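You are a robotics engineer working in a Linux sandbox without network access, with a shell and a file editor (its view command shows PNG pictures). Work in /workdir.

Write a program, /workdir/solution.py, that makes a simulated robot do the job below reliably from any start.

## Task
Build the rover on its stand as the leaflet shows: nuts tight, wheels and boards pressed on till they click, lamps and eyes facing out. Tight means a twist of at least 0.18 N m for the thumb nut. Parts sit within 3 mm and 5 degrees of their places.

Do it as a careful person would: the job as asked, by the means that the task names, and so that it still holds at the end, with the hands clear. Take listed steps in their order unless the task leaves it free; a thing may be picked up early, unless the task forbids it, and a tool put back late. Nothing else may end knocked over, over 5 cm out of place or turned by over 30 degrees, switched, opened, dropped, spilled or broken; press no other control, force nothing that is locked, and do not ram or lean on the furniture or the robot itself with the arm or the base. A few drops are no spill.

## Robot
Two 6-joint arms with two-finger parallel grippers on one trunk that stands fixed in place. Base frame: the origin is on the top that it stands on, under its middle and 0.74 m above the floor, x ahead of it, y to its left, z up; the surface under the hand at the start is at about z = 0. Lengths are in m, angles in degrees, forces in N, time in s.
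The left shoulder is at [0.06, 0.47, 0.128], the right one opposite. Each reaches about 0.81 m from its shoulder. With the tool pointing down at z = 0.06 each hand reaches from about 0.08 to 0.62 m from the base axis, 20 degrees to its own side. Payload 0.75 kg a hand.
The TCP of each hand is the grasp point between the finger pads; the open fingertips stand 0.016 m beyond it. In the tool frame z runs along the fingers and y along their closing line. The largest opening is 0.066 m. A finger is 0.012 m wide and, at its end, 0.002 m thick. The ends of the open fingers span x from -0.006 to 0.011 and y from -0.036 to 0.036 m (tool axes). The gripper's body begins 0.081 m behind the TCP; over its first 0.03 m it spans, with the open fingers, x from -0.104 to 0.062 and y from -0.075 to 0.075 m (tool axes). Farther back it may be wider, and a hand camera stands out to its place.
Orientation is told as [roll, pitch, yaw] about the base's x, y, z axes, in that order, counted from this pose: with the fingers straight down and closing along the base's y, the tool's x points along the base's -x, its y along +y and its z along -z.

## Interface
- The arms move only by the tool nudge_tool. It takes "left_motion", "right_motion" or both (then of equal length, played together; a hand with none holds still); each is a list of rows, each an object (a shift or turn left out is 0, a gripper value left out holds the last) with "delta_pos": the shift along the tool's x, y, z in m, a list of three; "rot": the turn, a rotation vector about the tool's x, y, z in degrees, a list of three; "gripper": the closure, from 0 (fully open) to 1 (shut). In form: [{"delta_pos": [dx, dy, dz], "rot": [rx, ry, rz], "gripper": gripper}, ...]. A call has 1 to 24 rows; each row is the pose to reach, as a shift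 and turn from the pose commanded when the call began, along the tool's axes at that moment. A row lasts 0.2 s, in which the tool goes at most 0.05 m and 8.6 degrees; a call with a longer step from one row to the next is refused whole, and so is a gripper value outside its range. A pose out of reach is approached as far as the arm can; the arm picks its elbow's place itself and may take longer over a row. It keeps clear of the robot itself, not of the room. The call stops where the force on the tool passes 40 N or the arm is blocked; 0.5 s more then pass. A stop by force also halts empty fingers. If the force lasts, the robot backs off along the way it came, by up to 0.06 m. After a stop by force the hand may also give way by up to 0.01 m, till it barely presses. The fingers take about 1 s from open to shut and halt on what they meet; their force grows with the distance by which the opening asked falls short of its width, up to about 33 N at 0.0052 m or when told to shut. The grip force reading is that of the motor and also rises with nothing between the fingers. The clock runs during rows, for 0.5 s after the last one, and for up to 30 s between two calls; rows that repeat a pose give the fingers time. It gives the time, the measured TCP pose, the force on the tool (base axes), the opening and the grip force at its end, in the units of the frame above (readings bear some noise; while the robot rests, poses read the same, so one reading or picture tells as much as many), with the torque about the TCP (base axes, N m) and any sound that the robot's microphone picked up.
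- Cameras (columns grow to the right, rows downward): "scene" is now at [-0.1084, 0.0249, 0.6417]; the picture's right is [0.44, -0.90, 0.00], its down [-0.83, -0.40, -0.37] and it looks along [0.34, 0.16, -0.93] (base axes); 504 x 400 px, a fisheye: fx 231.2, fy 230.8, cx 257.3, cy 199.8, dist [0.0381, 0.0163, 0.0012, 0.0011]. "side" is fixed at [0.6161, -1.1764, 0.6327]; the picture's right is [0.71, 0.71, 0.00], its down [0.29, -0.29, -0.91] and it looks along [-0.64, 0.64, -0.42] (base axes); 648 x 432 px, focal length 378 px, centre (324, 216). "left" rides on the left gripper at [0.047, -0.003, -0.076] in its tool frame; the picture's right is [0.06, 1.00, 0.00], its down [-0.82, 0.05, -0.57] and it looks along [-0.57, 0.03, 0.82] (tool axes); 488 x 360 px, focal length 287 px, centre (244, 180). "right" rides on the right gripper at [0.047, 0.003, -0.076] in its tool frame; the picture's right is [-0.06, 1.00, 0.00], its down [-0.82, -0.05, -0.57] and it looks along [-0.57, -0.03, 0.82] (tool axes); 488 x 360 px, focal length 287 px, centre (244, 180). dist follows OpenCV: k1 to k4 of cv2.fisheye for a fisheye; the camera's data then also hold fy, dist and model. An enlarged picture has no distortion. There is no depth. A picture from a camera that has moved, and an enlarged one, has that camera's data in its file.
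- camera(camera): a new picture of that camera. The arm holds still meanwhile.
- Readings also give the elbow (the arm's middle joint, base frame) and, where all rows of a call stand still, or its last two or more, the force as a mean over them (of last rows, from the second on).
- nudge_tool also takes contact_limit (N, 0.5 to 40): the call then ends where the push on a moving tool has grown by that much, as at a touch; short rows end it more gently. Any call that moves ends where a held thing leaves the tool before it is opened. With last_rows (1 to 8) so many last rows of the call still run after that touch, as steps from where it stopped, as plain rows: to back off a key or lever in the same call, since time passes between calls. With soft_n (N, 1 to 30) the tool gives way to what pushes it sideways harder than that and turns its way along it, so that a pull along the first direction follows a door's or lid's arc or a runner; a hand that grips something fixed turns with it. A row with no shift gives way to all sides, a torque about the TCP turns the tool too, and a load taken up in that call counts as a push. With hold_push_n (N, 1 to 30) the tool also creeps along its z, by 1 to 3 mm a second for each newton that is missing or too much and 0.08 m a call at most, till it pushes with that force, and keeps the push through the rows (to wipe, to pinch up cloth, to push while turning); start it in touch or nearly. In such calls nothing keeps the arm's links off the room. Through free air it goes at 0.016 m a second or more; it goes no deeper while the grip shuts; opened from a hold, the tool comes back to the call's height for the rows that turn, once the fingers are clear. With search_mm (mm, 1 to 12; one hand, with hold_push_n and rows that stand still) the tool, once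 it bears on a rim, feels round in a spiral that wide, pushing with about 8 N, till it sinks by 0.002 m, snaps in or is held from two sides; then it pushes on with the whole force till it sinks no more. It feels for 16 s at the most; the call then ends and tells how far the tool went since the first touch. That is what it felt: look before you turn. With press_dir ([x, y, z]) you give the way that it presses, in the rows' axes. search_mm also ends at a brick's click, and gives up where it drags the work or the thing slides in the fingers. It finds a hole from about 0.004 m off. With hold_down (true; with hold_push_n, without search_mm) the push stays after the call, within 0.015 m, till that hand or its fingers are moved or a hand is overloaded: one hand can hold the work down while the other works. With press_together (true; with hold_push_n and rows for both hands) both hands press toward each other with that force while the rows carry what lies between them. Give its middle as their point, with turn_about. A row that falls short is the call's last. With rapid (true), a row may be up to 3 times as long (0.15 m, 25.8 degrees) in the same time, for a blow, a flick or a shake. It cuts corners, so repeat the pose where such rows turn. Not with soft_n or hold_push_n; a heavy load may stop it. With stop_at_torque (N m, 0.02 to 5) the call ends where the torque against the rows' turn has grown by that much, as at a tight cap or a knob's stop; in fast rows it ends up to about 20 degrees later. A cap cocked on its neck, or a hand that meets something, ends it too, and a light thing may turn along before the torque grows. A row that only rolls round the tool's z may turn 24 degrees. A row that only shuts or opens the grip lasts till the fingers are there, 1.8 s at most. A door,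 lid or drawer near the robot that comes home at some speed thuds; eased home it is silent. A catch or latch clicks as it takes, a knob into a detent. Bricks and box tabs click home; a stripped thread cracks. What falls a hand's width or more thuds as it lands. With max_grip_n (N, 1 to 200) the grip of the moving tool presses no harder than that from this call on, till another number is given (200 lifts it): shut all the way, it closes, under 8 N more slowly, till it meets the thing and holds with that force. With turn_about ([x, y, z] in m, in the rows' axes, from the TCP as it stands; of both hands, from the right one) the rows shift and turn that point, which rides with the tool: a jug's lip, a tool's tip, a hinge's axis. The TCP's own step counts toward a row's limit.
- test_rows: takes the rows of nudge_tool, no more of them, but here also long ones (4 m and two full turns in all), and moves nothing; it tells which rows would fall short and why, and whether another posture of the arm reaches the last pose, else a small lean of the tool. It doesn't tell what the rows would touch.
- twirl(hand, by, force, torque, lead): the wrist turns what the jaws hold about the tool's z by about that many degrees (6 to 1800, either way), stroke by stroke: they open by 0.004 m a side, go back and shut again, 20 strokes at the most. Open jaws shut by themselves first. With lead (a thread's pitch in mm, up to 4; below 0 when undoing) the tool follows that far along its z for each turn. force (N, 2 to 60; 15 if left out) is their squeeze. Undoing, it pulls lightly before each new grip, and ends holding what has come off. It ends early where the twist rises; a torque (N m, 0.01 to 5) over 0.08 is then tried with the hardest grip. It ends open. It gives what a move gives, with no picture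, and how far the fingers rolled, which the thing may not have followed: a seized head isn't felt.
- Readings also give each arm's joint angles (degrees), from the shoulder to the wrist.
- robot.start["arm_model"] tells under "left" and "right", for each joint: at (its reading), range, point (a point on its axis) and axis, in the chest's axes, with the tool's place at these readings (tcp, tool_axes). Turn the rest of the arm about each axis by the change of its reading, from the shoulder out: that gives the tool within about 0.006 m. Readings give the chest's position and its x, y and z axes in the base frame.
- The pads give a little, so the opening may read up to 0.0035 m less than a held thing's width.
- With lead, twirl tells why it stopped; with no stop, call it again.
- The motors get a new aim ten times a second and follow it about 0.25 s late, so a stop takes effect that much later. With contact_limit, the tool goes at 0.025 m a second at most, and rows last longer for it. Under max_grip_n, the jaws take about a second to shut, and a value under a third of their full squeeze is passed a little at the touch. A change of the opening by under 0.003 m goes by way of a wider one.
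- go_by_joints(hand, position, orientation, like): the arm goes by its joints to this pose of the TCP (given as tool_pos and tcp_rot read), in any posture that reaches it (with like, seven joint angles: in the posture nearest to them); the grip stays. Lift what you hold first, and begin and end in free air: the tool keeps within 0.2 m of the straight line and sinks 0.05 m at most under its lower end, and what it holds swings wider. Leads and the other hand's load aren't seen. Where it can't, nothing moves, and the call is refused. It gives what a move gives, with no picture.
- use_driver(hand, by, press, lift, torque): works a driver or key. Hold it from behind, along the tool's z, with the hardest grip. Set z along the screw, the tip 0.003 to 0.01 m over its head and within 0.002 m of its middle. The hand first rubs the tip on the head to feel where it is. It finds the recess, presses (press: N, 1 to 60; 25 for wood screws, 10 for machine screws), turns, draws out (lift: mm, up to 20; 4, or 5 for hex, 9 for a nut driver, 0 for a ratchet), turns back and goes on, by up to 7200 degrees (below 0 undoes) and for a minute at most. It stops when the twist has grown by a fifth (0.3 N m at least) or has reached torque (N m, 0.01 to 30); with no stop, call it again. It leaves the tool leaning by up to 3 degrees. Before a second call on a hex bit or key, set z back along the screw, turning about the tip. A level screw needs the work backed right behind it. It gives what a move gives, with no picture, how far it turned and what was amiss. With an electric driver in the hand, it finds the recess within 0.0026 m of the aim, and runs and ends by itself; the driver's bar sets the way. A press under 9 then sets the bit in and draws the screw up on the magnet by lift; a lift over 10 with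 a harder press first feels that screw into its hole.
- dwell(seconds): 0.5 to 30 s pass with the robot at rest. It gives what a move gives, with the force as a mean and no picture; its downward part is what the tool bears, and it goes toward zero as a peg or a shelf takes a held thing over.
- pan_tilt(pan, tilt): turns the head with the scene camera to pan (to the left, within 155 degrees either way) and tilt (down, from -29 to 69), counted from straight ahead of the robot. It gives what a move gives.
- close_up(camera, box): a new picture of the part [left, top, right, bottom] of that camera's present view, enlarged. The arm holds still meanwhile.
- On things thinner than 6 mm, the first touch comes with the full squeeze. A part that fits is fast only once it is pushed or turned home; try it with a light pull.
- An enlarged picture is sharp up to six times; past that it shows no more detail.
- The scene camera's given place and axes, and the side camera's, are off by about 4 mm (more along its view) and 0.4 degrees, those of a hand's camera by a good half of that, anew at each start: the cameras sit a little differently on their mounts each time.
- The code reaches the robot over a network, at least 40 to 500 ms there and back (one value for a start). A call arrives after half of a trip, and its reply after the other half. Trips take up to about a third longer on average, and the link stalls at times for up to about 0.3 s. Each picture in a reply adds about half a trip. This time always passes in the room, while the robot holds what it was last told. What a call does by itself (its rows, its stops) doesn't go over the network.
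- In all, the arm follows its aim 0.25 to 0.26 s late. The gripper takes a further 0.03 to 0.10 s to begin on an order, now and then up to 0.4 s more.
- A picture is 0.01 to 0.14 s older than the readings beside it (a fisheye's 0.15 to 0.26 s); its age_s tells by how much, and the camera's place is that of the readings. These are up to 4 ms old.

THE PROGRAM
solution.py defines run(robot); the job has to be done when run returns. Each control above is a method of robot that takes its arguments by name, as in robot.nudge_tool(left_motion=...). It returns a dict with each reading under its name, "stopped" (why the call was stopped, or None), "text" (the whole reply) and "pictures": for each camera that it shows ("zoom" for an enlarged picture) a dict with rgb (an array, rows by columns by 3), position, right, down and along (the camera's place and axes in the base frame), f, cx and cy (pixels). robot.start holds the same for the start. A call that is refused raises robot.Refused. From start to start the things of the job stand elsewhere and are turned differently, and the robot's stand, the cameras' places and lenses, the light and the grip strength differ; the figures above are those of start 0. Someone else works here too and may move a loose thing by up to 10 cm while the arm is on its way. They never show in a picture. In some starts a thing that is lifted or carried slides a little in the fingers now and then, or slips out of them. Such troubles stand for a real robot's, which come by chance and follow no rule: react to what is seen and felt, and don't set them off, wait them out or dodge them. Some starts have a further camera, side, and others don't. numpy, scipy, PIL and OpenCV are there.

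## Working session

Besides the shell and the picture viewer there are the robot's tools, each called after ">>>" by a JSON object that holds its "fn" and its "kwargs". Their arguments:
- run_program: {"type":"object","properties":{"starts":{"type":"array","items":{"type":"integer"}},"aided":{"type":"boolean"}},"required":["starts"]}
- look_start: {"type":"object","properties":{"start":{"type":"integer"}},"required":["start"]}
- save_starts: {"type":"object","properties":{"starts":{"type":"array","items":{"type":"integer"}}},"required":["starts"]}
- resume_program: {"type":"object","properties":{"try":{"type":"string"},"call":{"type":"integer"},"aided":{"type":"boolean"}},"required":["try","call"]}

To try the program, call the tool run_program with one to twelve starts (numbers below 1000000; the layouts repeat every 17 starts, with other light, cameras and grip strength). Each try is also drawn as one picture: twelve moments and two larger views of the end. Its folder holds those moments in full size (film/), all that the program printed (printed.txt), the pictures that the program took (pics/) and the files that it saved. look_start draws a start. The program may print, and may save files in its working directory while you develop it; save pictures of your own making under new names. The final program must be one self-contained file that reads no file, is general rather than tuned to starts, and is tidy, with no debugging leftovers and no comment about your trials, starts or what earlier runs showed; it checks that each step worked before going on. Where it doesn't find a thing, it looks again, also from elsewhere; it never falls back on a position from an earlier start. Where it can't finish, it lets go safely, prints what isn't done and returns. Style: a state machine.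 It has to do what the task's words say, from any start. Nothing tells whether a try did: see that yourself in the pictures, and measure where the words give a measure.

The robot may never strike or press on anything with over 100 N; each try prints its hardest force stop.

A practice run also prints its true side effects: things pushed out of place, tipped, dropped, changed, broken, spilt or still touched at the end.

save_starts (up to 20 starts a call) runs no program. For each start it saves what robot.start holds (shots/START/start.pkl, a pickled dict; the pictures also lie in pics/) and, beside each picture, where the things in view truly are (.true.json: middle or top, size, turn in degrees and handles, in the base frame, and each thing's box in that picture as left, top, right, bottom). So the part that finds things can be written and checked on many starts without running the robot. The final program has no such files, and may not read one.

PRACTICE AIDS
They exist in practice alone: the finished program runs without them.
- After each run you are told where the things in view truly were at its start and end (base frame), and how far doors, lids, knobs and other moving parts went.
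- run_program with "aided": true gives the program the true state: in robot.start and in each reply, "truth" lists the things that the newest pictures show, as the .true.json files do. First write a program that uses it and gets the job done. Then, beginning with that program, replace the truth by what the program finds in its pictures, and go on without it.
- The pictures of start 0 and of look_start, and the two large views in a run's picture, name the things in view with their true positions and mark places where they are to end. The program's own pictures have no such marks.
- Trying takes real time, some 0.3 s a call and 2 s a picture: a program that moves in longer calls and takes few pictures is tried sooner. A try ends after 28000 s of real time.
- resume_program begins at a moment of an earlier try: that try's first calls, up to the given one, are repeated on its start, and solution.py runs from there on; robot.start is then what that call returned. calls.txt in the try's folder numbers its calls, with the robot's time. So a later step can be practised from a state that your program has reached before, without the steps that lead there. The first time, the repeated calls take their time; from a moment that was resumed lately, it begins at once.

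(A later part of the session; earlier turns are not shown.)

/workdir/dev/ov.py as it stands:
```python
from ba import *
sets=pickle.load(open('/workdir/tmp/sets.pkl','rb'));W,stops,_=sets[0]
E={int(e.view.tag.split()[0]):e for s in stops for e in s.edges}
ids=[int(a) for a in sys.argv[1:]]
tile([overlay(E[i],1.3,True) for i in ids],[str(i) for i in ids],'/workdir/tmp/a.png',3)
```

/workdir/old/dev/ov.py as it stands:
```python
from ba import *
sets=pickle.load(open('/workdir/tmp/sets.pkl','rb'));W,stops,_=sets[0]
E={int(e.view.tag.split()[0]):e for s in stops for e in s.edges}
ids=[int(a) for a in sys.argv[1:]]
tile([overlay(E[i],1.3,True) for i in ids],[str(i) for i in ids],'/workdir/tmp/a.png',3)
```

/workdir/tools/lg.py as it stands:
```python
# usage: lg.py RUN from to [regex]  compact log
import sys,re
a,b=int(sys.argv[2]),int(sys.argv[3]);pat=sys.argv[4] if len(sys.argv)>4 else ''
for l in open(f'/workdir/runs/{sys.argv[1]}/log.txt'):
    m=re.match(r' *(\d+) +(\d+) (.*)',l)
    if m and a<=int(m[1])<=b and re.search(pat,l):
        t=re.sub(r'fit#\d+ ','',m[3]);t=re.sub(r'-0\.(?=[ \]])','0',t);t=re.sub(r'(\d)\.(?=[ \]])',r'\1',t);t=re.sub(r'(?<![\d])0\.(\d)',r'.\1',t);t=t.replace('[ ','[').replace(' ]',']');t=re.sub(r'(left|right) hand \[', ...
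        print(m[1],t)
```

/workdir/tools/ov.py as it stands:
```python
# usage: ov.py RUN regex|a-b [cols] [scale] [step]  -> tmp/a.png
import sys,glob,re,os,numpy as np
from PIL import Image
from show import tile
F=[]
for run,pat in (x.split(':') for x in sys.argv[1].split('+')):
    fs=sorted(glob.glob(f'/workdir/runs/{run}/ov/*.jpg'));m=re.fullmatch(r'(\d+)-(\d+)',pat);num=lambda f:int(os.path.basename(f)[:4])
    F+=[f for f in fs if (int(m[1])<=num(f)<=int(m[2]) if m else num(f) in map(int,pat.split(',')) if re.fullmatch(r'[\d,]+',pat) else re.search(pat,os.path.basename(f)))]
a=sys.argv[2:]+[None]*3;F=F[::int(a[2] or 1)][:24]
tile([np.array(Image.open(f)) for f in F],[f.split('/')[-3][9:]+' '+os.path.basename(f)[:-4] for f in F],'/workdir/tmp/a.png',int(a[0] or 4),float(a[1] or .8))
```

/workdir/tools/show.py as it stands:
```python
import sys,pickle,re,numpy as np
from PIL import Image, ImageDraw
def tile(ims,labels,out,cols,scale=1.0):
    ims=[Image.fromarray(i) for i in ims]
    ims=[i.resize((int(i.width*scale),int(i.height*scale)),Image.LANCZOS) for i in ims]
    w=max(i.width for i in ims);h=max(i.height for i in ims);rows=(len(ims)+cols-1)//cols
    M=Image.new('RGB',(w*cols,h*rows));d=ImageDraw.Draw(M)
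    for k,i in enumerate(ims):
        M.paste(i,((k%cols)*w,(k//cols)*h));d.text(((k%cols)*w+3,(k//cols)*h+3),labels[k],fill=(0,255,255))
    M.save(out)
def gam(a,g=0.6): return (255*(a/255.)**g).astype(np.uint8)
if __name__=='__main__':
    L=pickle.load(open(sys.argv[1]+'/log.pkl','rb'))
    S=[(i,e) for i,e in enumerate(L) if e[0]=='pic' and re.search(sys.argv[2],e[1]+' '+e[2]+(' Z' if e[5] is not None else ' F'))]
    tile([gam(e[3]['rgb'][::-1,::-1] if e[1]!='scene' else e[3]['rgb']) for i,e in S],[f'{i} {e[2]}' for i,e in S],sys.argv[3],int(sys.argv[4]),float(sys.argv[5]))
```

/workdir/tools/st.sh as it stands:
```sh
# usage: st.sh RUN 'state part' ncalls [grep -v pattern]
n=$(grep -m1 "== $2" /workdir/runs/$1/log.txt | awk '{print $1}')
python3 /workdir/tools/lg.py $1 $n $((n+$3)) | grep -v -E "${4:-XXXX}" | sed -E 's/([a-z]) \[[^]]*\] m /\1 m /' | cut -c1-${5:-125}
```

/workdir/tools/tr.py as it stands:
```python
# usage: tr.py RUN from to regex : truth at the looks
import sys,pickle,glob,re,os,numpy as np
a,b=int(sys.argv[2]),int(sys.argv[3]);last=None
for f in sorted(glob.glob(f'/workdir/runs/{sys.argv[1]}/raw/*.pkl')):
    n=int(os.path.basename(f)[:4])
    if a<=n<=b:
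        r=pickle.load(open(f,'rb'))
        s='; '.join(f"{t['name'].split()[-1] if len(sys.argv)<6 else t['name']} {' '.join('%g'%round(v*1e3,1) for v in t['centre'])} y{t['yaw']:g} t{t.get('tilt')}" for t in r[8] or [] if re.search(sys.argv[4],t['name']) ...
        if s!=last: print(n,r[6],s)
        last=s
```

>>> {"fn": "run_program", "kwargs": {"starts": [6,7,8,12,13,14,15], "aided": true}}

```text
start 6: the program ran to its end; ended at 312 s after 303 calls; force stops 0; side effects: none; picture: runs/018_start6/film.png
truly, at the start (base frame, m): build stand middle [0.159, 0.02, 0.02], turned -71.0 degrees; rover chassis middle [0.193, 0.276, 0.04], turned -88.0 degrees; battery pack middle [0.049, 0.287, 0.019], turned -88.0 degrees; rover deck middle [0.195, 0.173, 0.019], turned -88.0 degrees; range finder middle [0.057, -0.309, 0.018], turned -99.0 degrees; drive motor middle [0.222, -0.283, 0.015], turned -9.0 degrees; deck spacer middle [0.028, 0.209, 0.021], turned -88.0 degrees; light bar middle [0.026, -0.202, 0.013], turned 171.0 degrees; drive motor middle [0.232, -0.222, 0.015], turned -9.0 degrees; deck spacer middle [0.03, 0.157, 0.021], turned -88.0 degrees; light bar middle [0.011, -0.291, 0.013], turned 171.0 degrees; drive wheel middle [0.121, -0.336, 0.034], turned -9.0 degrees; drive wheel middle [0.209, -0.352, 0.034], turned -9.0 degrees; thumb nut middle [0.076, 0.21, 0.011], turned -88.0 degrees; thumb nut middle [0.078, 0.159, 0.011], turned -88.0 degrees; computer module middle [0.146, -0.198, 0.012], turned -99.0 degrees
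truly, at the end (base frame, m): build stand middle [0.159, 0.02, 0.02], turned -71.0 degrees; rover chassis middle [0.162, 0.021, 0.049], turned -72.0 degrees; battery pack middle [0.05, 0.288, 0.019], turned -88.0 degrees; rover deck middle [0.153, 0.018, 0.073], turned -72.0 degrees; range finder middle [0.084, -0.006, 0.085], turned -72.0 degrees; drive motor middle [0.222, -0.283, 0.015], turned -9.0 degrees; deck spacer middle [0.108, 0.003, 0.051], turned -71.0 degrees; light bar middle [0.026, -0.203, 0.013], turned 171.0 degrees; drive motor middle [0.232, -0.222, 0.015], turned -9.0 degrees; deck spacer middle [0.21, 0.037, 0.051], turned -71.0 degrees; light bar middle [0.011, -0.291, 0.013], turned 171.0 degrees; drive wheel middle [0.121, -0.337, 0.034], turned -9.0 degrees; drive wheel middle [0.21, -0.352, 0.034], turned -9.0 degrees; thumb nut middle [0.077, 0.211, 0.011], turned -88.0 degrees; thumb nut middle [0.079, 0.159, 0.011], turned -88.0 degrees; computer module middle [0.159, 0.02, 0.08], turned -71.0 degrees
real 454 left 0

start 7: the program ran to its end; ended at 182 s after 169 calls; force stops 0; side effects: kit nut0 is still touched; picture: runs/018_start7/film.png
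truly, at the start (base frame, m): build stand middle [0.188, -0.049, 0.02], turned -98.0 degrees; rover chassis middle [0.173, 0.282, 0.04], turned -92.0 degrees; battery pack middle [0.031, 0.304, 0.019], turned -92.0 degrees; rover deck middle [0.168, 0.179, 0.019], turned -92.0 degrees; range finder middle [0.087, -0.326, 0.018], turned -89.0 degrees; drive motor middle [0.244, -0.27, 0.015], turned 1.0 degrees; deck spacer middle [0.004, 0.227, 0.021], turned -92.0 degrees; light bar middle [0.037, -0.228, 0.013], turned -179.0 degrees; drive motor middle [0.243, -0.208, 0.015], turned 1.0 degrees; deck spacer middle [0.002, 0.175, 0.021], turned -92.0 degrees; light bar middle [0.039, -0.318, 0.013], turned -179.0 degrees; drive wheel middle [0.155, -0.341, 0.034], turned 1.0 degrees; drive wheel middle [0.245, -0.34, 0.034], turned 1.0 degrees; thumb nut middle [0.052, 0.225, 0.011], turned -92.0 degrees; thumb nut middle [0.05, 0.173, 0.011], turned -92.0 degrees; computer module middle [0.155, -0.201, 0.012], turned -89.0 degrees
truly, at the end (base frame, m): build stand middle [0.188, -0.049, 0.02], turned -98.0 degrees; rover chassis middle [0.191, -0.05, 0.049], turned -99.0 degrees; battery pack middle [0.031, 0.304, 0.019], turned -92.0 degrees; rover deck middle [0.182, -0.049, 0.074], turned -99.0 degrees; range finder middle [0.087, -0.326, 0.018], turned -89.0 degrees; drive motor middle [0.244, -0.27, 0.015], turned 1.0 degrees; deck spacer middle [0.134, -0.041, 0.051], turned -99.0 degrees; light bar middle [0.037, -0.228, 0.013], turned -179.0 degrees; drive motor middle [0.243, -0.208, 0.015], turned 1.0 degrees; deck spacer middle [0.241, -0.058, 0.051], turned -98.0 degrees; light bar middle [0.039, -0.318, 0.013], turned -179.0 degrees; drive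 wheel middle [0.155, -0.341, 0.034], turned 1.0 degrees; drive wheel middle [0.245, -0.34, 0.034], turned 1.0 degrees; thumb nut middle [0.144, -0.045, 0.083], turned -113.0 degrees; thumb nut middle [0.05, 0.174, 0.011], turned -92.0 degrees; computer module middle [0.155, -0.201, 0.012], turned -89.0 degrees
FAILED insert front nut PartLost('it is not seen in the fingers')
real 282 left 2

start 8: the program ran to its end; ended at 51 s after 35 calls; force stops 0; side effects: none; picture: runs/018_start8/film.png
truly, at the start (base frame, m): build stand middle [0.196, 0.0, 0.02], turned -75.0 degrees; rover chassis middle [0.195, 0.277, 0.04], turned -95.0 degrees; battery pack middle [0.054, 0.307, 0.019], turned -95.0 degrees; rover deck middle [0.184, 0.174, 0.019], turned -95.0 degrees; range finder middle [0.079, -0.333, 0.018], turned -93.0 degrees; drive motor middle [0.24, -0.288, 0.015], turned -3.0 degrees; deck spacer middle [0.023, 0.232, 0.021], turned -95.0 degrees; light bar middle [0.036, -0.23, 0.013], turned 177.0 degrees; drive motor middle [0.243, -0.226, 0.015], turned -3.0 degrees; deck spacer middle [0.018, 0.18, 0.021], turned -95.0 degrees; light bar middle [0.032, -0.32, 0.013], turned 177.0 degrees; drive wheel middle [0.146, -0.353, 0.034], turned -3.0 degrees; drive wheel middle [0.236, -0.358, 0.034], turned -3.0 degrees; thumb nut middle [0.071, 0.227, 0.011], turned -95.0 degrees; thumb nut middle [0.066, 0.175, 0.011], turned -95.0 degrees; computer module middle [0.155, -0.212, 0.012], turned -93.0 degrees
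truly, at the end (base frame, m): build stand middle [0.196, 0.0, 0.02], turned -75.0 degrees; rover chassis middle [0.173, 0.251, 0.04], turned -93.0 degrees; battery pack middle [0.054, 0.307, 0.019], turned -95.0 degrees; rover deck middle [0.184, 0.174, 0.019], turned -95.0 degrees; range finder middle [0.079, -0.333, 0.018], turned -93.0 degrees; drive motor middle [0.24, -0.288, 0.015], turned -3.0 degrees; deck spacer middle [0.023, 0.232, 0.021], turned -95.0 degrees; light bar middle [0.036, -0.23, 0.013], turned 177.0 degrees; drive motor middle [0.243, -0.226, 0.015], turned -3.0 degrees; deck spacer middle [0.018, 0.18, 0.021], turned -95.0 degrees; light bar middle [0.032, -0.32, 0.013], turned 177.0 degrees; drive wheel middle [0.146, -0.353, 0.034], turned -3.0 degrees; drive wheel middle [0.236, -0.358, 0.034], turned -3.0 degrees; thumb nut middle [0.071, 0.227, 0.011], turned -95.0 degrees; thumb nut middle [0.066, 0.175, 0.011], turned -95.0 degrees; computer module middle [0.155, -0.212, 0.012], turned -93.0 degrees
FAILED bring chassis Stopped('stopped in row 10 (left hand): the held thing left the tool; the commanded pose is now the measured one')
real 62 left 9

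start 12: the program ran to its end; ended at 336 s after 294 calls; force stops 0; side effects: none; picture: runs/018_start12/film.png
truly, at the start (base frame, m): build stand middle [0.18, 0.004, 0.02], turned -97.0 degrees; rover chassis middle [0.19, 0.304, 0.04], turned -85.0 degrees; battery pack middle [0.046, 0.308, 0.019], turned -85.0 degrees; rover deck middle [0.199, 0.202, 0.019], turned -85.0 degrees; range finder middle [0.082, -0.329, 0.018], turned -93.0 degrees; drive motor middle [0.244, -0.286, 0.015], turned -3.0 degrees; deck spacer middle [0.03, 0.228, 0.021], turned -85.0 degrees; light bar middle [0.041, -0.226, 0.013], turned 177.0 degrees; drive motor middle [0.247, -0.224, 0.015], turned -3.0 degrees; deck spacer middle [0.035, 0.176, 0.021], turned -85.0 degrees; light bar middle [0.035, -0.316, 0.013], turned 177.0 degrees; drive wheel middle [0.149, -0.35, 0.034], turned -3.0 degrees; drive wheel middle [0.239, -0.355, 0.034], turned -3.0 degrees; thumb nut middle [0.078, 0.232, 0.011], turned -85.0 degrees; thumb nut middle [0.083, 0.181, 0.011], turned -85.0 degrees; computer module middle [0.16, -0.209, 0.012], turned -93.0 degrees
truly, at the end (base frame, m): build stand middle [0.18, 0.004, 0.02], turned -97.0 degrees; rover chassis middle [0.183, 0.004, 0.049], turned -97.0 degrees; battery pack middle [0.047, 0.309, 0.019], turned -85.0 degrees; rover deck middle [0.174, 0.006, 0.073], turned -98.0 degrees; range finder middle [0.102, 0.015, 0.085], turned -97.0 degrees; drive motor middle [0.244, -0.286, 0.015], turned -3.0 degrees; deck spacer middle [0.127, 0.012, 0.051], turned -96.0 degrees; light bar middle [0.041, -0.227, 0.013], turned 177.0 degrees; drive motor middle [0.247, -0.224, 0.015], turned -3.0 degrees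; light bar middle [0.035, -0.317, 0.013], turned 177.0 degrees; drive wheel middle [0.149, -0.35, 0.034], turned -3.0 degrees; drive wheel middle [0.239, -0.356, 0.034], turned -3.0 degrees; thumb nut middle [0.078, 0.233, 0.011], turned -85.0 degrees; thumb nut middle [0.083, 0.182, 0.011], turned -85.0 degrees; computer module middle [0.181, 0.005, 0.08], turned -98.0 degrees; driver shield middle [0.181, 0.005, 0.091], turned -97.0 degrees
real 470 left 0

start 13: the program ran to its end; ended at 257 s after 223 calls; force stops 0; side effects: kit nut0 is still touched; picture: runs/018_start13/film.png
truly, at the start (base frame, m): build stand middle [0.177, 0.008, 0.02], turned -83.0 degrees; rover chassis middle [0.163, 0.283, 0.04], turned -86.0 degrees; battery pack middle [0.019, 0.289, 0.019], turned -86.0 degrees; rover deck middle [0.169, 0.18, 0.019], turned -86.0 degrees; range finder middle [0.055, -0.325, 0.018], turned -94.0 degrees; drive motor middle [0.217, -0.285, 0.015], turned -4.0 degrees; deck spacer middle [0.0, 0.21, 0.021], turned -86.0 degrees; light bar middle [0.016, -0.222, 0.013], turned 176.0 degrees; drive motor middle [0.222, -0.223, 0.015], turned -4.0 degrees; deck spacer middle [0.004, 0.158, 0.021], turned -86.0 degrees; light bar middle [0.009, -0.311, 0.013], turned 176.0 degrees; drive wheel middle [0.122, -0.347, 0.034], turned -4.0 degrees; drive wheel middle [0.211, -0.355, 0.034], turned -4.0 degrees; thumb nut middle [0.048, 0.213, 0.011], turned -86.0 degrees; thumb nut middle [0.052, 0.161, 0.011], turned -86.0 degrees; computer module middle [0.135, -0.207, 0.012], turned -94.0 degrees
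truly, at the end (base frame, m): build stand middle [0.177, 0.008, 0.02], turned -83.0 degrees; rover chassis middle [0.18, 0.009, 0.049], turned -83.0 degrees; battery pack middle [0.019, 0.289, 0.019], turned -86.0 degrees; rover deck middle [0.17, 0.007, 0.073], turned -83.0 degrees; range finder middle [0.055, -0.325, 0.018], turned -94.0 degrees; drive motor middle [0.217, -0.285, 0.015], turned -4.0 degrees; deck spacer middle [0.124, 0.002, 0.051], turned -81.0 degrees; light bar middle [0.016, -0.222, 0.013], turned 176.0 degrees; drive motor middle [0.222, -0.223, 0.015], turned -4.0 degrees; deck spacer middle [0.231, 0.015, 0.051], turned -82.0 degrees; light bar middle [0.009, -0.311, 0.013], turned 176.0 degrees; drive wheel middle [0.122, -0.347, 0.034], turned -4.0 degrees; drive wheel middle [0.211, -0.355, 0.034], turned -4.0 degrees; thumb nut middle [0.123, 0.002, 0.079], turned -93.0 degrees; thumb nut middle [0.052, 0.162, 0.011], turned -86.0 degrees; computer module middle [0.135, -0.207, 0.012], turned -94.0 degrees
0 7.421039561851905 True True
4 4.970035668228451 True True
8 3.527217009889936 True True
12 1.6466383405829588 True True
FAILED screw front nut Stopped('stopped in row 9 (left hand): the held thing left the tool; the commanded pose is now the measured one')
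real 398 left 2

start 14: the program ran to its end; ended at 355 s after 305 calls; force stops 0; side effects: none; picture: runs/018_start14/film.png
truly, at the start (base frame, m): build stand middle [0.194, -0.044, 0.02], turned -89.0 degrees; rover chassis middle [0.183, 0.27, 0.04], turned -95.0 degrees; battery pack middle [0.042, 0.3, 0.019], turned -95.0 degrees; rover deck middle [0.172, 0.168, 0.019], turned -95.0 degrees; range finder middle [0.068, -0.32, 0.018], turned -85.0 degrees; drive motor middle [0.221, -0.253, 0.015], turned 5.0 degrees; deck spacer middle [0.011, 0.225, 0.021], turned -95.0 degrees; light bar middle [0.012, -0.225, 0.013], turned -175.0 degrees; drive motor middle [0.215, -0.191, 0.015], turned 5.0 degrees; deck spacer middle [0.006, 0.173, 0.021], turned -95.0 degrees; light bar middle [0.02, -0.314, 0.013], turned -175.0 degrees; drive wheel middle [0.137, -0.33, 0.034], turned 5.0 degrees; drive wheel middle [0.227, -0.322, 0.034], turned 5.0 degrees; thumb nut middle [0.059, 0.22, 0.011], turned -95.0 degrees; thumb nut middle [0.054, 0.169, 0.011], turned -95.0 degrees; computer module middle [0.127, -0.19, 0.012], turned -85.0 degrees
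truly, at the end (base frame, m): build stand middle [0.194, -0.044, 0.02], turned -89.0 degrees; rover chassis middle [0.197, -0.043, 0.049], turned -89.0 degrees; battery pack middle [0.043, 0.301, 0.019], turned -95.0 degrees; rover deck middle [0.188, -0.044, 0.073], turned -89.0 degrees; range finder middle [0.115, -0.044, 0.089], turned -89.0 degrees; drive motor middle [0.221, -0.253, 0.015], turned 6.0 degrees; deck spacer middle [0.14, -0.044, 0.051], turned -89.0 degrees; light bar middle [0.012, -0.225, 0.013], turned -174.0 degrees; drive motor middle [0.215, -0.191, 0.015], turned 6.0 degrees; deck spacer middle [0.249, -0.042, 0.051], turned -86.0 degrees; light bar middle [0.02, -0.315, 0.013], turned -174.0 degrees; drive wheel middle [0.138, -0.331, 0.034], turned 6.0 degrees; drive wheel middle [0.227, -0.322, 0.034], turned 6.0 degrees; thumb nut middle [0.059, 0.221, 0.011], turned -96.0 degrees; thumb nut middle [0.054, 0.17, 0.011], turned -96.0 degrees; computer module middle [0.195, -0.044, 0.08], turned -89.0 degrees
real 519 left 0

start 15: the program ran to its end; ended at 373 s after 306 calls; force stops 0; side effects: none; picture: runs/018_start15/film.png
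truly, at the start (base frame, m): build stand middle [0.175, -0.045, 0.02], turned -86.0 degrees; rover chassis middle [0.176, 0.29, 0.04], turned -82.0 degrees; battery pack middle [0.032, 0.287, 0.019], turned -82.0 degrees; rover deck middle [0.189, 0.188, 0.019], turned -82.0 degrees; range finder middle [0.07, -0.308, 0.018], turned -92.0 degrees; drive motor middle [0.23, -0.26, 0.015], turned -2.0 degrees; deck spacer middle [0.019, 0.206, 0.021], turned -82.0 degrees; light bar middle [0.025, -0.207, 0.013], turned 178.0 degrees; drive motor middle [0.231, -0.198, 0.015], turned -2.0 degrees; deck spacer middle [0.026, 0.155, 0.021], turned -82.0 degrees; light bar middle [0.022, -0.297, 0.013], turned 178.0 degrees; drive wheel middle [0.137, -0.327, 0.034], turned -2.0 degrees; drive wheel middle [0.227, -0.33, 0.034], turned -2.0 degrees; thumb nut middle [0.067, 0.213, 0.011], turned -82.0 degrees; thumb nut middle [0.074, 0.161, 0.011], turned -82.0 degrees; computer module middle [0.144, -0.186, 0.012], turned -92.0 degrees
truly, at the end (base frame, m): build stand middle [0.175, -0.045, 0.02], turned -86.0 degrees; rover chassis middle [0.178, -0.045, 0.049], turned -86.0 degrees; battery pack middle [0.032, 0.287, 0.019], turned -82.0 degrees; rover deck middle [0.169, -0.046, 0.074], turned -87.0 degrees; range finder middle [0.009, -0.018, 0.008], turned -127.0 degrees; drive motor middle [0.23, -0.261, 0.015], turned -2.0 degrees; light bar middle [0.025, -0.208, 0.013], turned 178.0 degrees; drive motor middle [0.231, -0.199, 0.015], turned -2.0 degrees; light bar middle [0.022, -0.298, 0.013], turned 178.0 degrees; drive wheel middle [0.137, -0.327, 0.034], turned -2.0 degrees; drive wheel middle [0.227, -0.33, 0.034], turned -2.0 degrees; thumb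 nut middle [0.121, -0.049, 0.081], turned -26.0 degrees; thumb nut middle [0.074, 0.162, 0.011], turned -82.0 degrees; computer module middle [0.143, -0.187, 0.012], turned -92.0 degrees; driver shield middle [0.142, -0.254, 0.012], turned -92.0 degrees; tilt module middle [0.074, -0.181, 0.01], turned -92.0 degrees
0 6.85436317751258 True True
4 1.9905561840039265 True True
real 616 left 0
```

```bash
cd /workdir; for s in 6 12 14; do echo "-- $s"; grep -E "heard|== (tamp|insert)" runs/018_start$s/log.txt | sed -E 's/ +[0-9]+ +[0-9]+ +//; s/>> nudge_tool//' | cut -c1-90| tr '\n' ';'; echo; done; for s in 13 15; do echo "-- $s"; sh tools/st.sh 018_start$s 'screw front nut' 85 "^[0-9]+ H\[|push" | sed -E 's/^[0-9]+ roll //; s/ lag / /; s/ axis //; s/ F \[.*//' | cut -c1-90 | tr '\n' ';'; echo; done
```

```text
-- 6
== insert chassis ;== insert rear spacer ;== insert front spacer ;== insert deck ;== insert computer ; heard: snap;== insert green board ; heard: snap;== insert purple board ; heard: snap;== insert blue board ; heard: snap;== insert range finder ;
-- 12
== insert chassis ;== insert rear spacer ;== insert front spacer ;== insert deck ;== insert computer ; heard: snap;== insert green board ; heard: snap;== insert purple board ; heard: snap;== insert blue board ; heard: snap;== insert range finder ;
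-- 14
== insert chassis ;== insert rear spacer ;== insert front spacer ;== insert deck ;== insert computer ; heard: snap;== insert green board ; heard: snap;== insert purple board ; heard: snap;== insert blue board ; heard: snap;== insert range finder ;
-- 13
158 front nut m .65/130 | seat [-.6 .2 7.6 -.1 -.2 -.1] hold [.4 0 -.2 0 -.1 0];158 front nut m .68/130 | seat [-.3 .2 7.1 -.1 .3 -.2] hold [.7 0 -.6 0 .4 0];158 == screw front nut ;160 grip 34 -> 33.7 .1 went [-.3 0 0 0 .1 0];80.4 -.41[-.8 .3 13.9] T .0 33.7;163 front nut m .71/160 | seat [-.4 .3 7.4 -.1 -.1 -.1];164 mv z81 [-1.1 .2 .2 -.1 -.1 0];165 mv z81 [-.8 .6 -1.5 .2 0 0];166 mv z81 [-.3 .1 -.5 .1 .1 -.1];169.6 .39[-.8 .2 9.2] T .0 33.7;172 front nut m .71/158 | seat [-1.3 -.2 7.5 -.1 -.1 -.1];-9.6 -.38[.2 -.1 9.4] T .03 24.7;175 front nut m .59/138 | seat [.2 0 7.5 -.1 -.1 -.1];169.7 .32[-.8 -.1 9.7] T -.04 33.5;-9.3 -.67[.5 -.1 9.7] T .05 23.6;169.7 .3[-.4 -.5 10.1] T .03 33.6;-9.5 -.49[.2 -.2 10] T .07 23.4;170.0 -.01[-.5 -.5 10.1] T .01 34.4;-9.5 -.48[.2 -.1 9.9] T .06 23.4;79.7 .28[0 .2 10] T -.05 34.2;184 front nut m .61/160 | seat [-.1 .8 5 -.1 -.1 -.1];169.6 .39[-.3 -1 10.3] T -.01 34.2;-9.7 -.3[.8 .3 10.2] T .05 23.5;169.6 .41[-.5 -.6 10.4] T .0 34.4;-9.5 -.47[.7 .4 10.3] T .03 23.3;169.6 .39[-.4 -.5 10.5] T .0 34.4;-9.3 -.71[.8 .5 10.5] T .02 23.2;169.5 .52[-.6 -.3 10.6] T -.02 34.1;-9.6 -.43[.8 .1 10.8] T .0 23.3;79.4 .62[.1 -.2 10.9] T .02 34.1;198 front nut m .60/160 | seat [-.2 1 3.5 -.2 -.1 -.1];199 mv z81 [.9 .8 .6 -.2 -.2 .3];200 mv z81 [.8 0 -.4 -.2 -.1 .1];169.5 .5[.2 -1.9 10.5] T -.02 34.1;-9.7 -.29[1 -.1 10.6] T .01 23.3;169.7 .29[-.1 -1.1 10.7] T .0 34.6;-9.6 -.39[.6 -.3 10.9] T .04 23.3;169.5 .5[-.6 -2 11] T .03 34.1;-9.7 -.33[.9 .1 11] T -.02 23.2;169.7 .31[-.1 -2.2 11.2] T -.01 34.3;-9.2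 -.77[.9 .1 11.1] T .09 23.3;79.7 .33[.6 -.7 11] T .04 34.2;214 front nut m .60/160 | seat [-.4 .9 1.6 -.2 -.1 -.1];215 mv z81 [-.7 .3 -.3 .1 .2 -.1];169.7 .27[-1.4 -.8 9.9] T .01 34.2;220 >> nudge_tool stopped in row 9 (left hand): the held thing left the tool; the commande;220 !! trouble Stopped stopped in row 9 (left hand): the held thing left the tool; the com;10.8 .0[-14.3 .1 14.4] T -.01 .0;220 !! Stopped('stopped in row 9 (left hand): the held thing left the tool; the commanded ;
-- 15
167 front nut m .71/114 | seat [-3.9 1.2 6.9 -.8 .1 1.2] hold [.8 .1 .8 0 .1 0];167 front nut m .71/115 | seat [-3.9 1.2 6.8 -.8 .3 1.2] hold [.8 .1 .7 0 .3 0];167 == screw front nut ;169 grip 34 -> 33.8 .0 went [-.8 3.4 -1.4 .9 0 .4];79.7 .3[-5.9 5.6 9.6] T -.03 33.8;172 front nut m .70/158 | seat [-3.9 1.2 6.9 -.8 .1 1.2];173 mv z81 [-5.3 4.1 -9.1 1.7 .7 -1.1];174 mv z81 [-1.3 2.9 -6.8 1.1 .4 -.5];175 mv z81 [-.5 1.7 -3.3 .4 .2 -.3];176 mv z81 [-.7 2.8 -1.1 .7 .2 -.3];177 mv z81 [-.8 .4 -.6 0 .2 -.3];178 mv z81 [-.3 .8 -.5 .1 .1 -.3];179 mv z81 [.1 .6 -2.3 0 -.1 -.3];180 mv z81 [0 2.6 -1.6 .6 0 -.3];168.7 1.34[3.9 .8 6.8] T -.03 33.8;186 front nut m .69/147 | seat [-1.2 -4 7 -.8 .1 1.2];-9.8 -.18[-.3 5.7 6.8] T .15 24.6;189 front nut m .28/140 | seat [-3.5 -5.8 7 -.8 .1 1.2];168.8 1.22[3.8 .6 6.9] T .02 33.6;-10.0 .01[-.4 6.5 8.3] T .04 24.6;168.6 1.41[.9 1.3 7.3] T -.01 33.6;-10.2 .2[-1.2 5.2 8.4] T .08 23.3;168.8 1.19[4.1 1.2 6.6] T -.03 34.2;-10.1 .11[-.9 4.3 7.8] T .04 23.2;78.8 1.2[-5.3 3.4 7.7] T -.01 34.5;198 front nut m .09/120 | seat [-3.6 -5.8 2 -.8 .1 1.2];199 mv z81 [-1.6 2.7 -6.1 1 .4 -.2];200 mv z81 [-.7 1.4 -4.5 .6 .2 -.2];201 mv z81 [-.6 .9 -4.1 .5 .2 -.2];202 mv z81 [-.6 .9 -2.6 .4 .1 -.2];203 mv z81 [-.5 .9 -2.2 .3 .1 -.2];204 mv z81 [-.3 .9 -2 .3 .1 -.2];205 mv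 z81 [-1.1 1.8 -.2 .6 .3 -.2];206 mv z81 [-.8 1.9 -1.2 .5 .2 -.2];168.4 1.58[1.1 .8 7] T -.04 34.5;-9.9 -.08[-.1 4 8.5] T .04 23.4;169.0 .99[-.1 -1.8 7.7] T .02 34.4;-10.4 .41[.5 4.3 8.1] T .01 23.4;168.5 1.48[1 0 7] T -.02 34.7;-10.3 .31[.1 3.8 7.8] T .01 23.3;168.6 1.38[.4 .6 7.1] T -.02 34.4;-10.3 .31[0 4.8 9] T .01 24.0;78.6 1.39[-1.8 2.7 8.7] T .02 33.4;220 !! trouble SiteLost the hand does not see what it should;220 == retreat front nut ;221 mv z190 [6.8 -2 3.6 1.7 -.3 -.9];225 refind stand [176.7 -47.1 0] 3.8 m .88/452;225 == inspect front nut ;226 mv z119 [-.2 4.9 -9.9 1.9 .2 -.8];228 front nut m .12/140 | seat [-2 -5 .1 -.8 .1 1.2];228 == choose range finder ;229 mv z190 [5.7 -2.5 2.5 1.7 .3 -.6];229 == acquaint range finder ;230 mv z140 [.9 -.7 2.1 0 -.2 0];231 == choose range finder ;231 == acquaint range finder ;232 mv z125 [1.2 -.7 -1.9 0 0 -.1];234 mv z105 [-.4 -.6 -1.1 -.3 0 -.1];235 == choose range finder ;243 == approach range finder yaw 88>94 tilt 0 w 15 final True;244 mv z61 [.2 -.9 .7 -.1 -.3 -.1];246 range finder m .88/127 ;246 == take range finder ;247 mv z36 [.1 -.1 .7 .1 -.2 0];248 range finder m .82/61 ;249 mv z19 [.8 -.4 .5 .1 -.3 0];250 grip 0 -> 13.9 28.4 went [-.2 .2 -.2 -.3 0 -.1];251 mv z35 [-1.3 -.2 -.5 0 0 .2];
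```

```bash
cd /workdir && sh tools/st.sh 018_start7 'take front nut' 40 "^[0-9]+ H\[|push"; python3 tools/lg.py 018_start8 28 36
```

```text
139 front nut m .62/147 
139 == take front nut 
140 mv z23 [-.2 0 .4 .1 -.1 .4] F [0 -1 3]
141 front nut m .76/55 
142 mv z10 [-.1 -.3 .6 .1 -.1 .3] F [0 0 4]
143 grip 0 -> 24.2 33.0 went [0 -.4 -.5 -.3 0 -.3]
144 mv z26 [.1 1.5 -.9 .1 0 .1] F [0 0 -7]
146 front nut m .58/129 hold [-.1 0 -.1 0 .2 0]
146 front nut m .59/129 hold [-.1 -.1 -.2 0 .6 0]
146 == bring front nut 
147 mv z111 [.3 1.7 -4.5 .6 .1 -.1] F [-2 11 -1]
149 front nut m .76/125 | seat [-.7 1.8 29.5 .5 0 -.2] hold [-.2 .1 -.2 0 .3 0]
149 front nut m .75/126 | seat [-.4 1.8 29 .5 -.3 -.2] hold [.1 .1 -.7 0 0 0]
149 == insert front nut 
150 mv z93 [-1 -.2 -1.1 .2 .3 -.1] F [0 -1 3]
152 front nut m .72/129 | seat [-.9 -.1 14.9 .2 .2 -.1] hold [-.2 .1 -.2 0 .2 0]
152 front nut m .74/130 | seat [-.7 -.1 14.5 .2 .1 -.1] hold [0 .1 -.6 0 .1 0]
153 mv z91 [-.8 .7 -2.7 .1 .2 -.1] F [2 -17 0]
154 mv z91 [-.3 .2 1.6 0 .1 0] F [0 0 -2]
155 mv z79 [2.6 -1.6 8 -.8 -.5 .1] F [1 -7 16]
157 front nut m .63/132 | seat [2.5 -1.5 10 -.9 -.4 .1] hold [-.5 .1 -.2 0 .2 0]
157 front nut m .80/135 | seat [1.5 -1.4 10.2 -.8 7.6 0] hold [-.6 .1 .3 0 8.3 0]
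158 mv z93 [.7 .1 -2.3 .3 .1 .1] F [1 -18 0]
160 front nut m .79/134 | seat [.1 -.1 14.2 .4 .1 .1] hold [-.4 .1 .3 .1 8.4 0]
160 front nut m .79/135 | seat [.1 -.1 14.2 .4 .2 .1] hold [-.4 .1 .3 .1 8.5 0]
161 mv z79 [2 -1.4 8.6 -1 -.4 -.1] F [1 -7 11]
163 front nut m .80/134 | seat [.5 -1.3 10.8 -1 -.5 -.3] hold [-.6 .1 .3 .1 8.4 0]
163 front nut m .80/134 | seat [.5 -1.3 10.7 -.9 -.4 -.3] hold [-.5 .1 .2 .1 8.5 0]
164 >> nudge_tool the left tool went since the first touch: [.0085, -.0011, -.0096] | stopped in row 3 (left hand): it sank a
166 front nut m .23/108 | seat [10 -1.4 1.3 -1.9 -.9 -.1] hold [-1.1 .1 .4 0 8.3 0]
166 front nut m .27/111 | seat [8.4 -1.3 3.1 -1.9 -1.3 -.1] hold [-2.4 .1 2.3 .1 7.9 0]
166 !! trouble PartLost it is not seen in the fingers
166 !! PartLost('it is not seen in the fingers')
28 mv z28 [-.5 -.9 .3 0 -.1 -.1] F [1 -2 4]
29 grip 0 -> 40.5 33.0 went [-.1 .2 -.2 0 0 0]
30 mv z44 [-1.3 1 -1.5 .2 .2 0] F [0 0 -7]
31 H[0 -.1 .1 -.1 .1 0] m .97/31 
31 chassis [.4 .1 .2 -.1 0 .2] m .81/186 hold [1 .1 .1 -.1 .1 .2]
31 chassis [.4 .1 .3 -.2 .1 .2] m .81/187 hold [.9 .1 .2 -.2 .2 .2]
31 == bring chassis 
32 >> nudge_tool stopped in row 10 (left hand): the held thing left the tool; the commanded pose is now the measured one
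32 !! trouble Stopped stopped in row 10 (left hand): the held thing left the tool; the commanded pose is now the measured one
32 !! Stopped('stopped in row 10 (left hand): the held thing left the tool; the commanded pose is now the measured one')
```

```bash
cd /workdir && cat > tools/st.sh <<'E'
# usage: st.sh RUN 'state part' ncalls [grep -v pattern]
n=$(grep -m1 "== $2" /workdir/runs/$1/log.txt | awk '{print $1}')
python3 /workdir/tools/lg.py $1 $n $((n+$3)) | grep -v -E "${4:-^[0-9]+ H\[|push}" | sed -E 's/([a-z]) \[[^]]*\] m /\1 m /; s/^([0-9]+) [a-z ]+ m /\1 m /; s/ \| seat / s/; s/ hold / h/' | cut -c1-${5:-125}
E
for s in 14 15 6; do echo "-- $s"; sh tools/st.sh 018_start$s 'bring range finder' 45; done; ls runs/018_start14/ov | grep finder | cut -c1-4,18- | tr '\n' ' '
```

```text
-- 14
286 m .87/196 h[0 -.1 .8 0 .5 .3]
286 m .86/195 h[.8 .1 -1.2 -.1 2.2 .2]
286 == bring range finder 
287 mv z115 [-.4 .2 -.2 .1 .1 .2] F [0 2 4]
289 m .69/195 s[1.4 -1 27.8 -.7 .1 .1] h[.4 -.1 .7 -.2 .2 .2]
289 m .79/193 s[1.6 -1.8 25.3 1.3 .3 .2] h[1.7 0 -1.5 -.3 2.2 .4]
289 == insert range finder 
290 mv z99 [0 .5 -1.5 -.1 0 .2] F [-1 -10 -2]
292 m .78/193 s[.8 -.6 9.8 .3 .1 .3] h[1.8 0 -1.5 -.4 2.2 .4]
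292 m .79/193 s[.8 -.5 9.9 .1 .2 .3] h[1.6 0 -1.3 -.5 2 .4]
293 mv z97 [.7 .1 -1.2 .2 -.3 -.2] F [-1 -12 -2]
294 mv z97 [.2 -.4 -1.3 0 -.2 -.2] F [0 3 -3]
295 mv z85 [-.6 -.5 2.3 .1 .2 -.1] F [0 4 6]
297 m .82/180 s[-.4 .8 .9 1.5 -.4 0] h[1.7 0 -1.4 -.4 2.2 .4]
297 m .82/180 s[-.5 1.2 1.2 1.5 -.3 0] h[1.4 -.1 -1.1 -.6 2.2 .4]
297 == release range finder 
299 grip 22 -> 21.8 .0 went [0 -.1 .1 0 0 0]
300 mv z106 [.8 .5 -.4 .1 .1 -.1] F [0 0 -6]
301 == inspect range finder 
302 mv z128 [-.3 -.1 -.4 -.2 -.1 .1] F [1 1 -5]
304 m .63/175 s[-.4 -.5 0 0 0 1.4]
304 == choose  
304 == finish  
305 mv z190 [.2 -.5 1.3 0 -.2 0] F [8 3 2]
305 == None  
-- 15
253 m .74/173 h[-.7 -.1 -.5 0 .6 -.2]
253 m .77/171 h[-1.1 -.1 -.3 -.2 3.4 -.4]
253 == bring range finder 
254 mv z116 [0 .3 -2.3 -.2 .2 -.1] F [0 -2 2]
256 m .68/173 s[-1.6 -4.7 25.2 0 .1 .1] h[-.7 -.1 -.5 0 .5 -.1]
256 m .71/173 s[-1.6 -4.5 24.8 .2 .1 .2] h[-.5 -.1 -.8 -.1 .3 0]
256 == insert range finder 
257 mv z98 [.1 -.1 -1.4 .1 0 .1] F [0 2 4]
259 m .67/173 s[.1 .3 9.7 -.2 .3 -.1] h[-.7 -.1 -.5 0 .6 -.1]
259 m .68/173 s[.1 .4 9.4 -.2 .4 0] h[-.6 -.1 -.9 0 .6 0]
260 mv z84 [1.3 3.7 3.5 0 -.1 0] F [-2 3 10]
262 m .63/173 s[-1.6 1 1.9 .2 .3 -.1] h[-.7 -.1 -.5 -.1 .5 -.3]
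262 m .64/173 s[-1.5 1.3 1.5 .3 .3 0] h[-.5 -.1 -.8 -.1 .4 -.1]
263 mv z84 [1.2 2.5 3.4 .1 -.1 .1] F [-1 0 9]
265 m .63/173 s[-1.5 1.2 1.5 .1 .3 .2] h[-.7 -.1 -.5 -.1 .5 -.2]
265 m .64/173 s[-1.5 1.3 1.2 .1 .2 .3] h[-.6 -.1 -.7 -.1 .5 -.2]
266 mv z84 [1.4 4.9 1.7 .2 -.2 -.2] F [-1 5 8]
268 !! trouble SiteLost the hand does not see what it should
268 == retreat range finder 
269 mv z98 [-1.4 1.1 -2.3 -.1 .3 -.1] F [0 1 -6]
270 mv z190 [.9 .8 1.3 .2 -.2 .2] F [8 2 2]
274 refind stand [176.4 -47.2 0] 3.4 m .87/462
274 == bring range finder 
275 mv z116 [-.2 -.5 .1 0 .3 0] F [0 2 3]
277 m .69/173 s[-1.6 1.1 29.5 -.2 0 -1.9] h[-.7 -.1 -.5 0 .4 -.2]
277 m .70/173 s[-1.6 1.2 29.2 -.2 0 -1.7] h[-.6 -.1 -.7 -.1 .4 0]
277 == insert range finder 
278 mv z98 [.4 1 -.1 0 .2 .1] F [-1 0 3]
280 m .67/173 s[-1.4 .3 11.5 -.3 0 .1] h[-.7 -.1 -.5 -.1 .5 -.2]
280 m .68/173 s[-1.3 .4 11.2 -.3 -.1 .2] h[-.6 -.1 -.8 -.1 .6 -.1]
281 mv z96 [.1 0 .1 -.1 .2 .1] F [-1 7 -1]
282 mv z84 [.2 .8 4.9 -.1 -.1 -.5] F [0 0 11]
284 m .67/173 s[-.2 .1 2.7 .1 0 -.4] h[-.7 -.1 -.5 0 .5 -.2]
284 m .67/173 s[-.2 .1 2.5 0 0 -.3] h[-.6 -.1 -.7 -.1 .6 -.1]
285 mv z84 [.6 1 3.8 0 -.2 -.3] F [0 2 8]
287 m .66/173 s[-1.3 .6 1.7 .1 0 -.3] h[-.7 0 -.5 -.1 .6 -.2]
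287 m .68/172 s[-1.3 .4 1.7 -.6 0 -.3] h[-.7 0 -.7 -.1 1.3 -.1]
288 mv z84 [1.1 3.1 2.7 .2 -.3 -.3] F [-2 5 13]
290 m .67/163 s[-2.2 1 .9 .2 .3 -.3] h[-.6 0 -.5 -.1 .7 -.3]
290 m .69/160 s[-2.2 .8 .9 -.7 .2 -.3] h[-.6 0 -.7 -.1 1.6 -.2]
290 == release range finder 
292 grip 22 -> 21.7 .0 went [-.5 0 .4 0 .2 0]
293 >> nudge_tool heard: thud
293 mv z106 [-1.2 -.8 -.3 0 -.1 .1] F [0 -1 -5]
294 == inspect range finder 
295 mv z128 [-1.5 0 -.3 .1 0 -.2] F [0 0 -5]
297 !! trouble SiteLost the hand does not see what it should
297 == retreat range finder 
298 mv z190 [-.5 0 .5 .2 -.2 -.1] F [8 4 2]
-- 6
280 m .73/197 h[.1 -.1 1.2 .1 .4 -1.2]
280 m .83/188 h[1.7 -.1 -3 -.1 3.9 -.5]
280 == bring range finder 
283 mv z119 [0 1.6 -1.3 .1 -.2 .2] F [-1 2 3]
285 m .67/190 s[2 -1.3 27.7 -1.3 .2 1.4] h[1.5 -.2 -3 -.2 3.7 .5]
285 m .75/193 s[2 -2.7 30.6 -6.1 .3 1] h[1.8 -.2 -1.1 -.3 -1.1 .2]
285 == insert range finder 
286 mv z101 [0 .2 -1.4 -.1 -.2 .3] F [0 13 0]
288 m .65/190 s[.4 -.8 10 -.4 -.1 .4] h[1.5 -.2 -3 -.2 3.7 .6]
288 m .75/193 s[.3 -2.1 13.1 -4.9 0 0] h[1.8 -.2 -1 -.3 -.8 .2]
289 mv z97 [.2 -.5 -.9 -.2 -.3 -.2] F [0 13 0]
290 mv z85 [-.4 -.3 2.2 0 .2 -.1] F [-1 1 8]
292 m .73/193 s[-.1 .6 1.4 1.4 -.1 -.1] h[1.8 -.2 -1 -.5 -.7 0]
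292 m .77/183 s[-.2 .6 1.4 1.5 -.1 0] h[1.8 -.2 -.9 -.5 -.6 0]
293 mv z85 [-.7 .1 2.9 .1 .6 -.2] F [-1 -12 3]
295 m .78/183 s[.2 .7 .9 .9 -.1 .1] h[1.9 -.2 -1 -.4 -.7 0]
295 m .78/183 s[.2 .4 .5 .5 -.1 .1] h[2.1 -.2 -1.4 -.5 -1.2 0]
295 == release range finder 
297 grip 22 -> 22.0 .0 went [-.1 0 .1 0 0 0]
298 mv z106 [-.2 -.1 .3 0 .2 0] F [0 4 -4]
299 == inspect range finder 
300 mv z128 [.2 .9 -1.4 -.1 0 0] F [-2 -9 -2]
302 m .70/177 s[.5 -.1 0 0 0 -1.1]
302 == choose  
302 == finish  
303 mv z190 [-.6 -.8 .1 -.2 0 -.2] F [6 2 2]
303 == None  
0277_approach.jpg 0278_approach.jpg 0280_take.jpg 0285_take.jpg 0286_take.jpg 0288_bring.jpg 0289_bring.jpg 0291_insert.jpg 0292_insert.jpg 0296_insert.jpg 0297_insert.jpg 0303_inspect.jpg 0304_inspect.jpg 
```

```bash
cd /workdir && python3 tools/ov.py '018_start14:278,286,297,304+018_start15:284+018_start6:302' 3 1.0; python3 tools/tr.py 018_start14 270 305 finder;  python3 tools/tr.py 018_start15 253 295 finder
```

```text
278 approach finder 68 -320 18 y-85 t0
286 take finder 68 -321 33 y-85 t1
289 bring finder 117 -44 114 y-89 t3
292 insert finder 116 -42 99 y-89 t2
297 insert finder 115 -40 89 y-90 t2
304 inspect finder 115 -44 89 y-89 t9
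253 take finder 70 -310 33 y-91 t1
256 bring finder 96 -51 113 y-86 t0
259 insert finder 97 -46 98 y-86 t0
262 insert finder 93 -45 89 y-86 t1
265 insert finder 92 -45 89 y-86 t1
268 insert finder 89 -45 87 y-86 t1
277 bring finder 94 -46 118 y-86 t1
280 insert finder 95 -46 100 y-84 t1
284 insert finder 95 -47 91 y-85 t1
287 insert finder 94 -46 90 y-85 t1
290 insert finder 92 -46 89 y-85 t1
```

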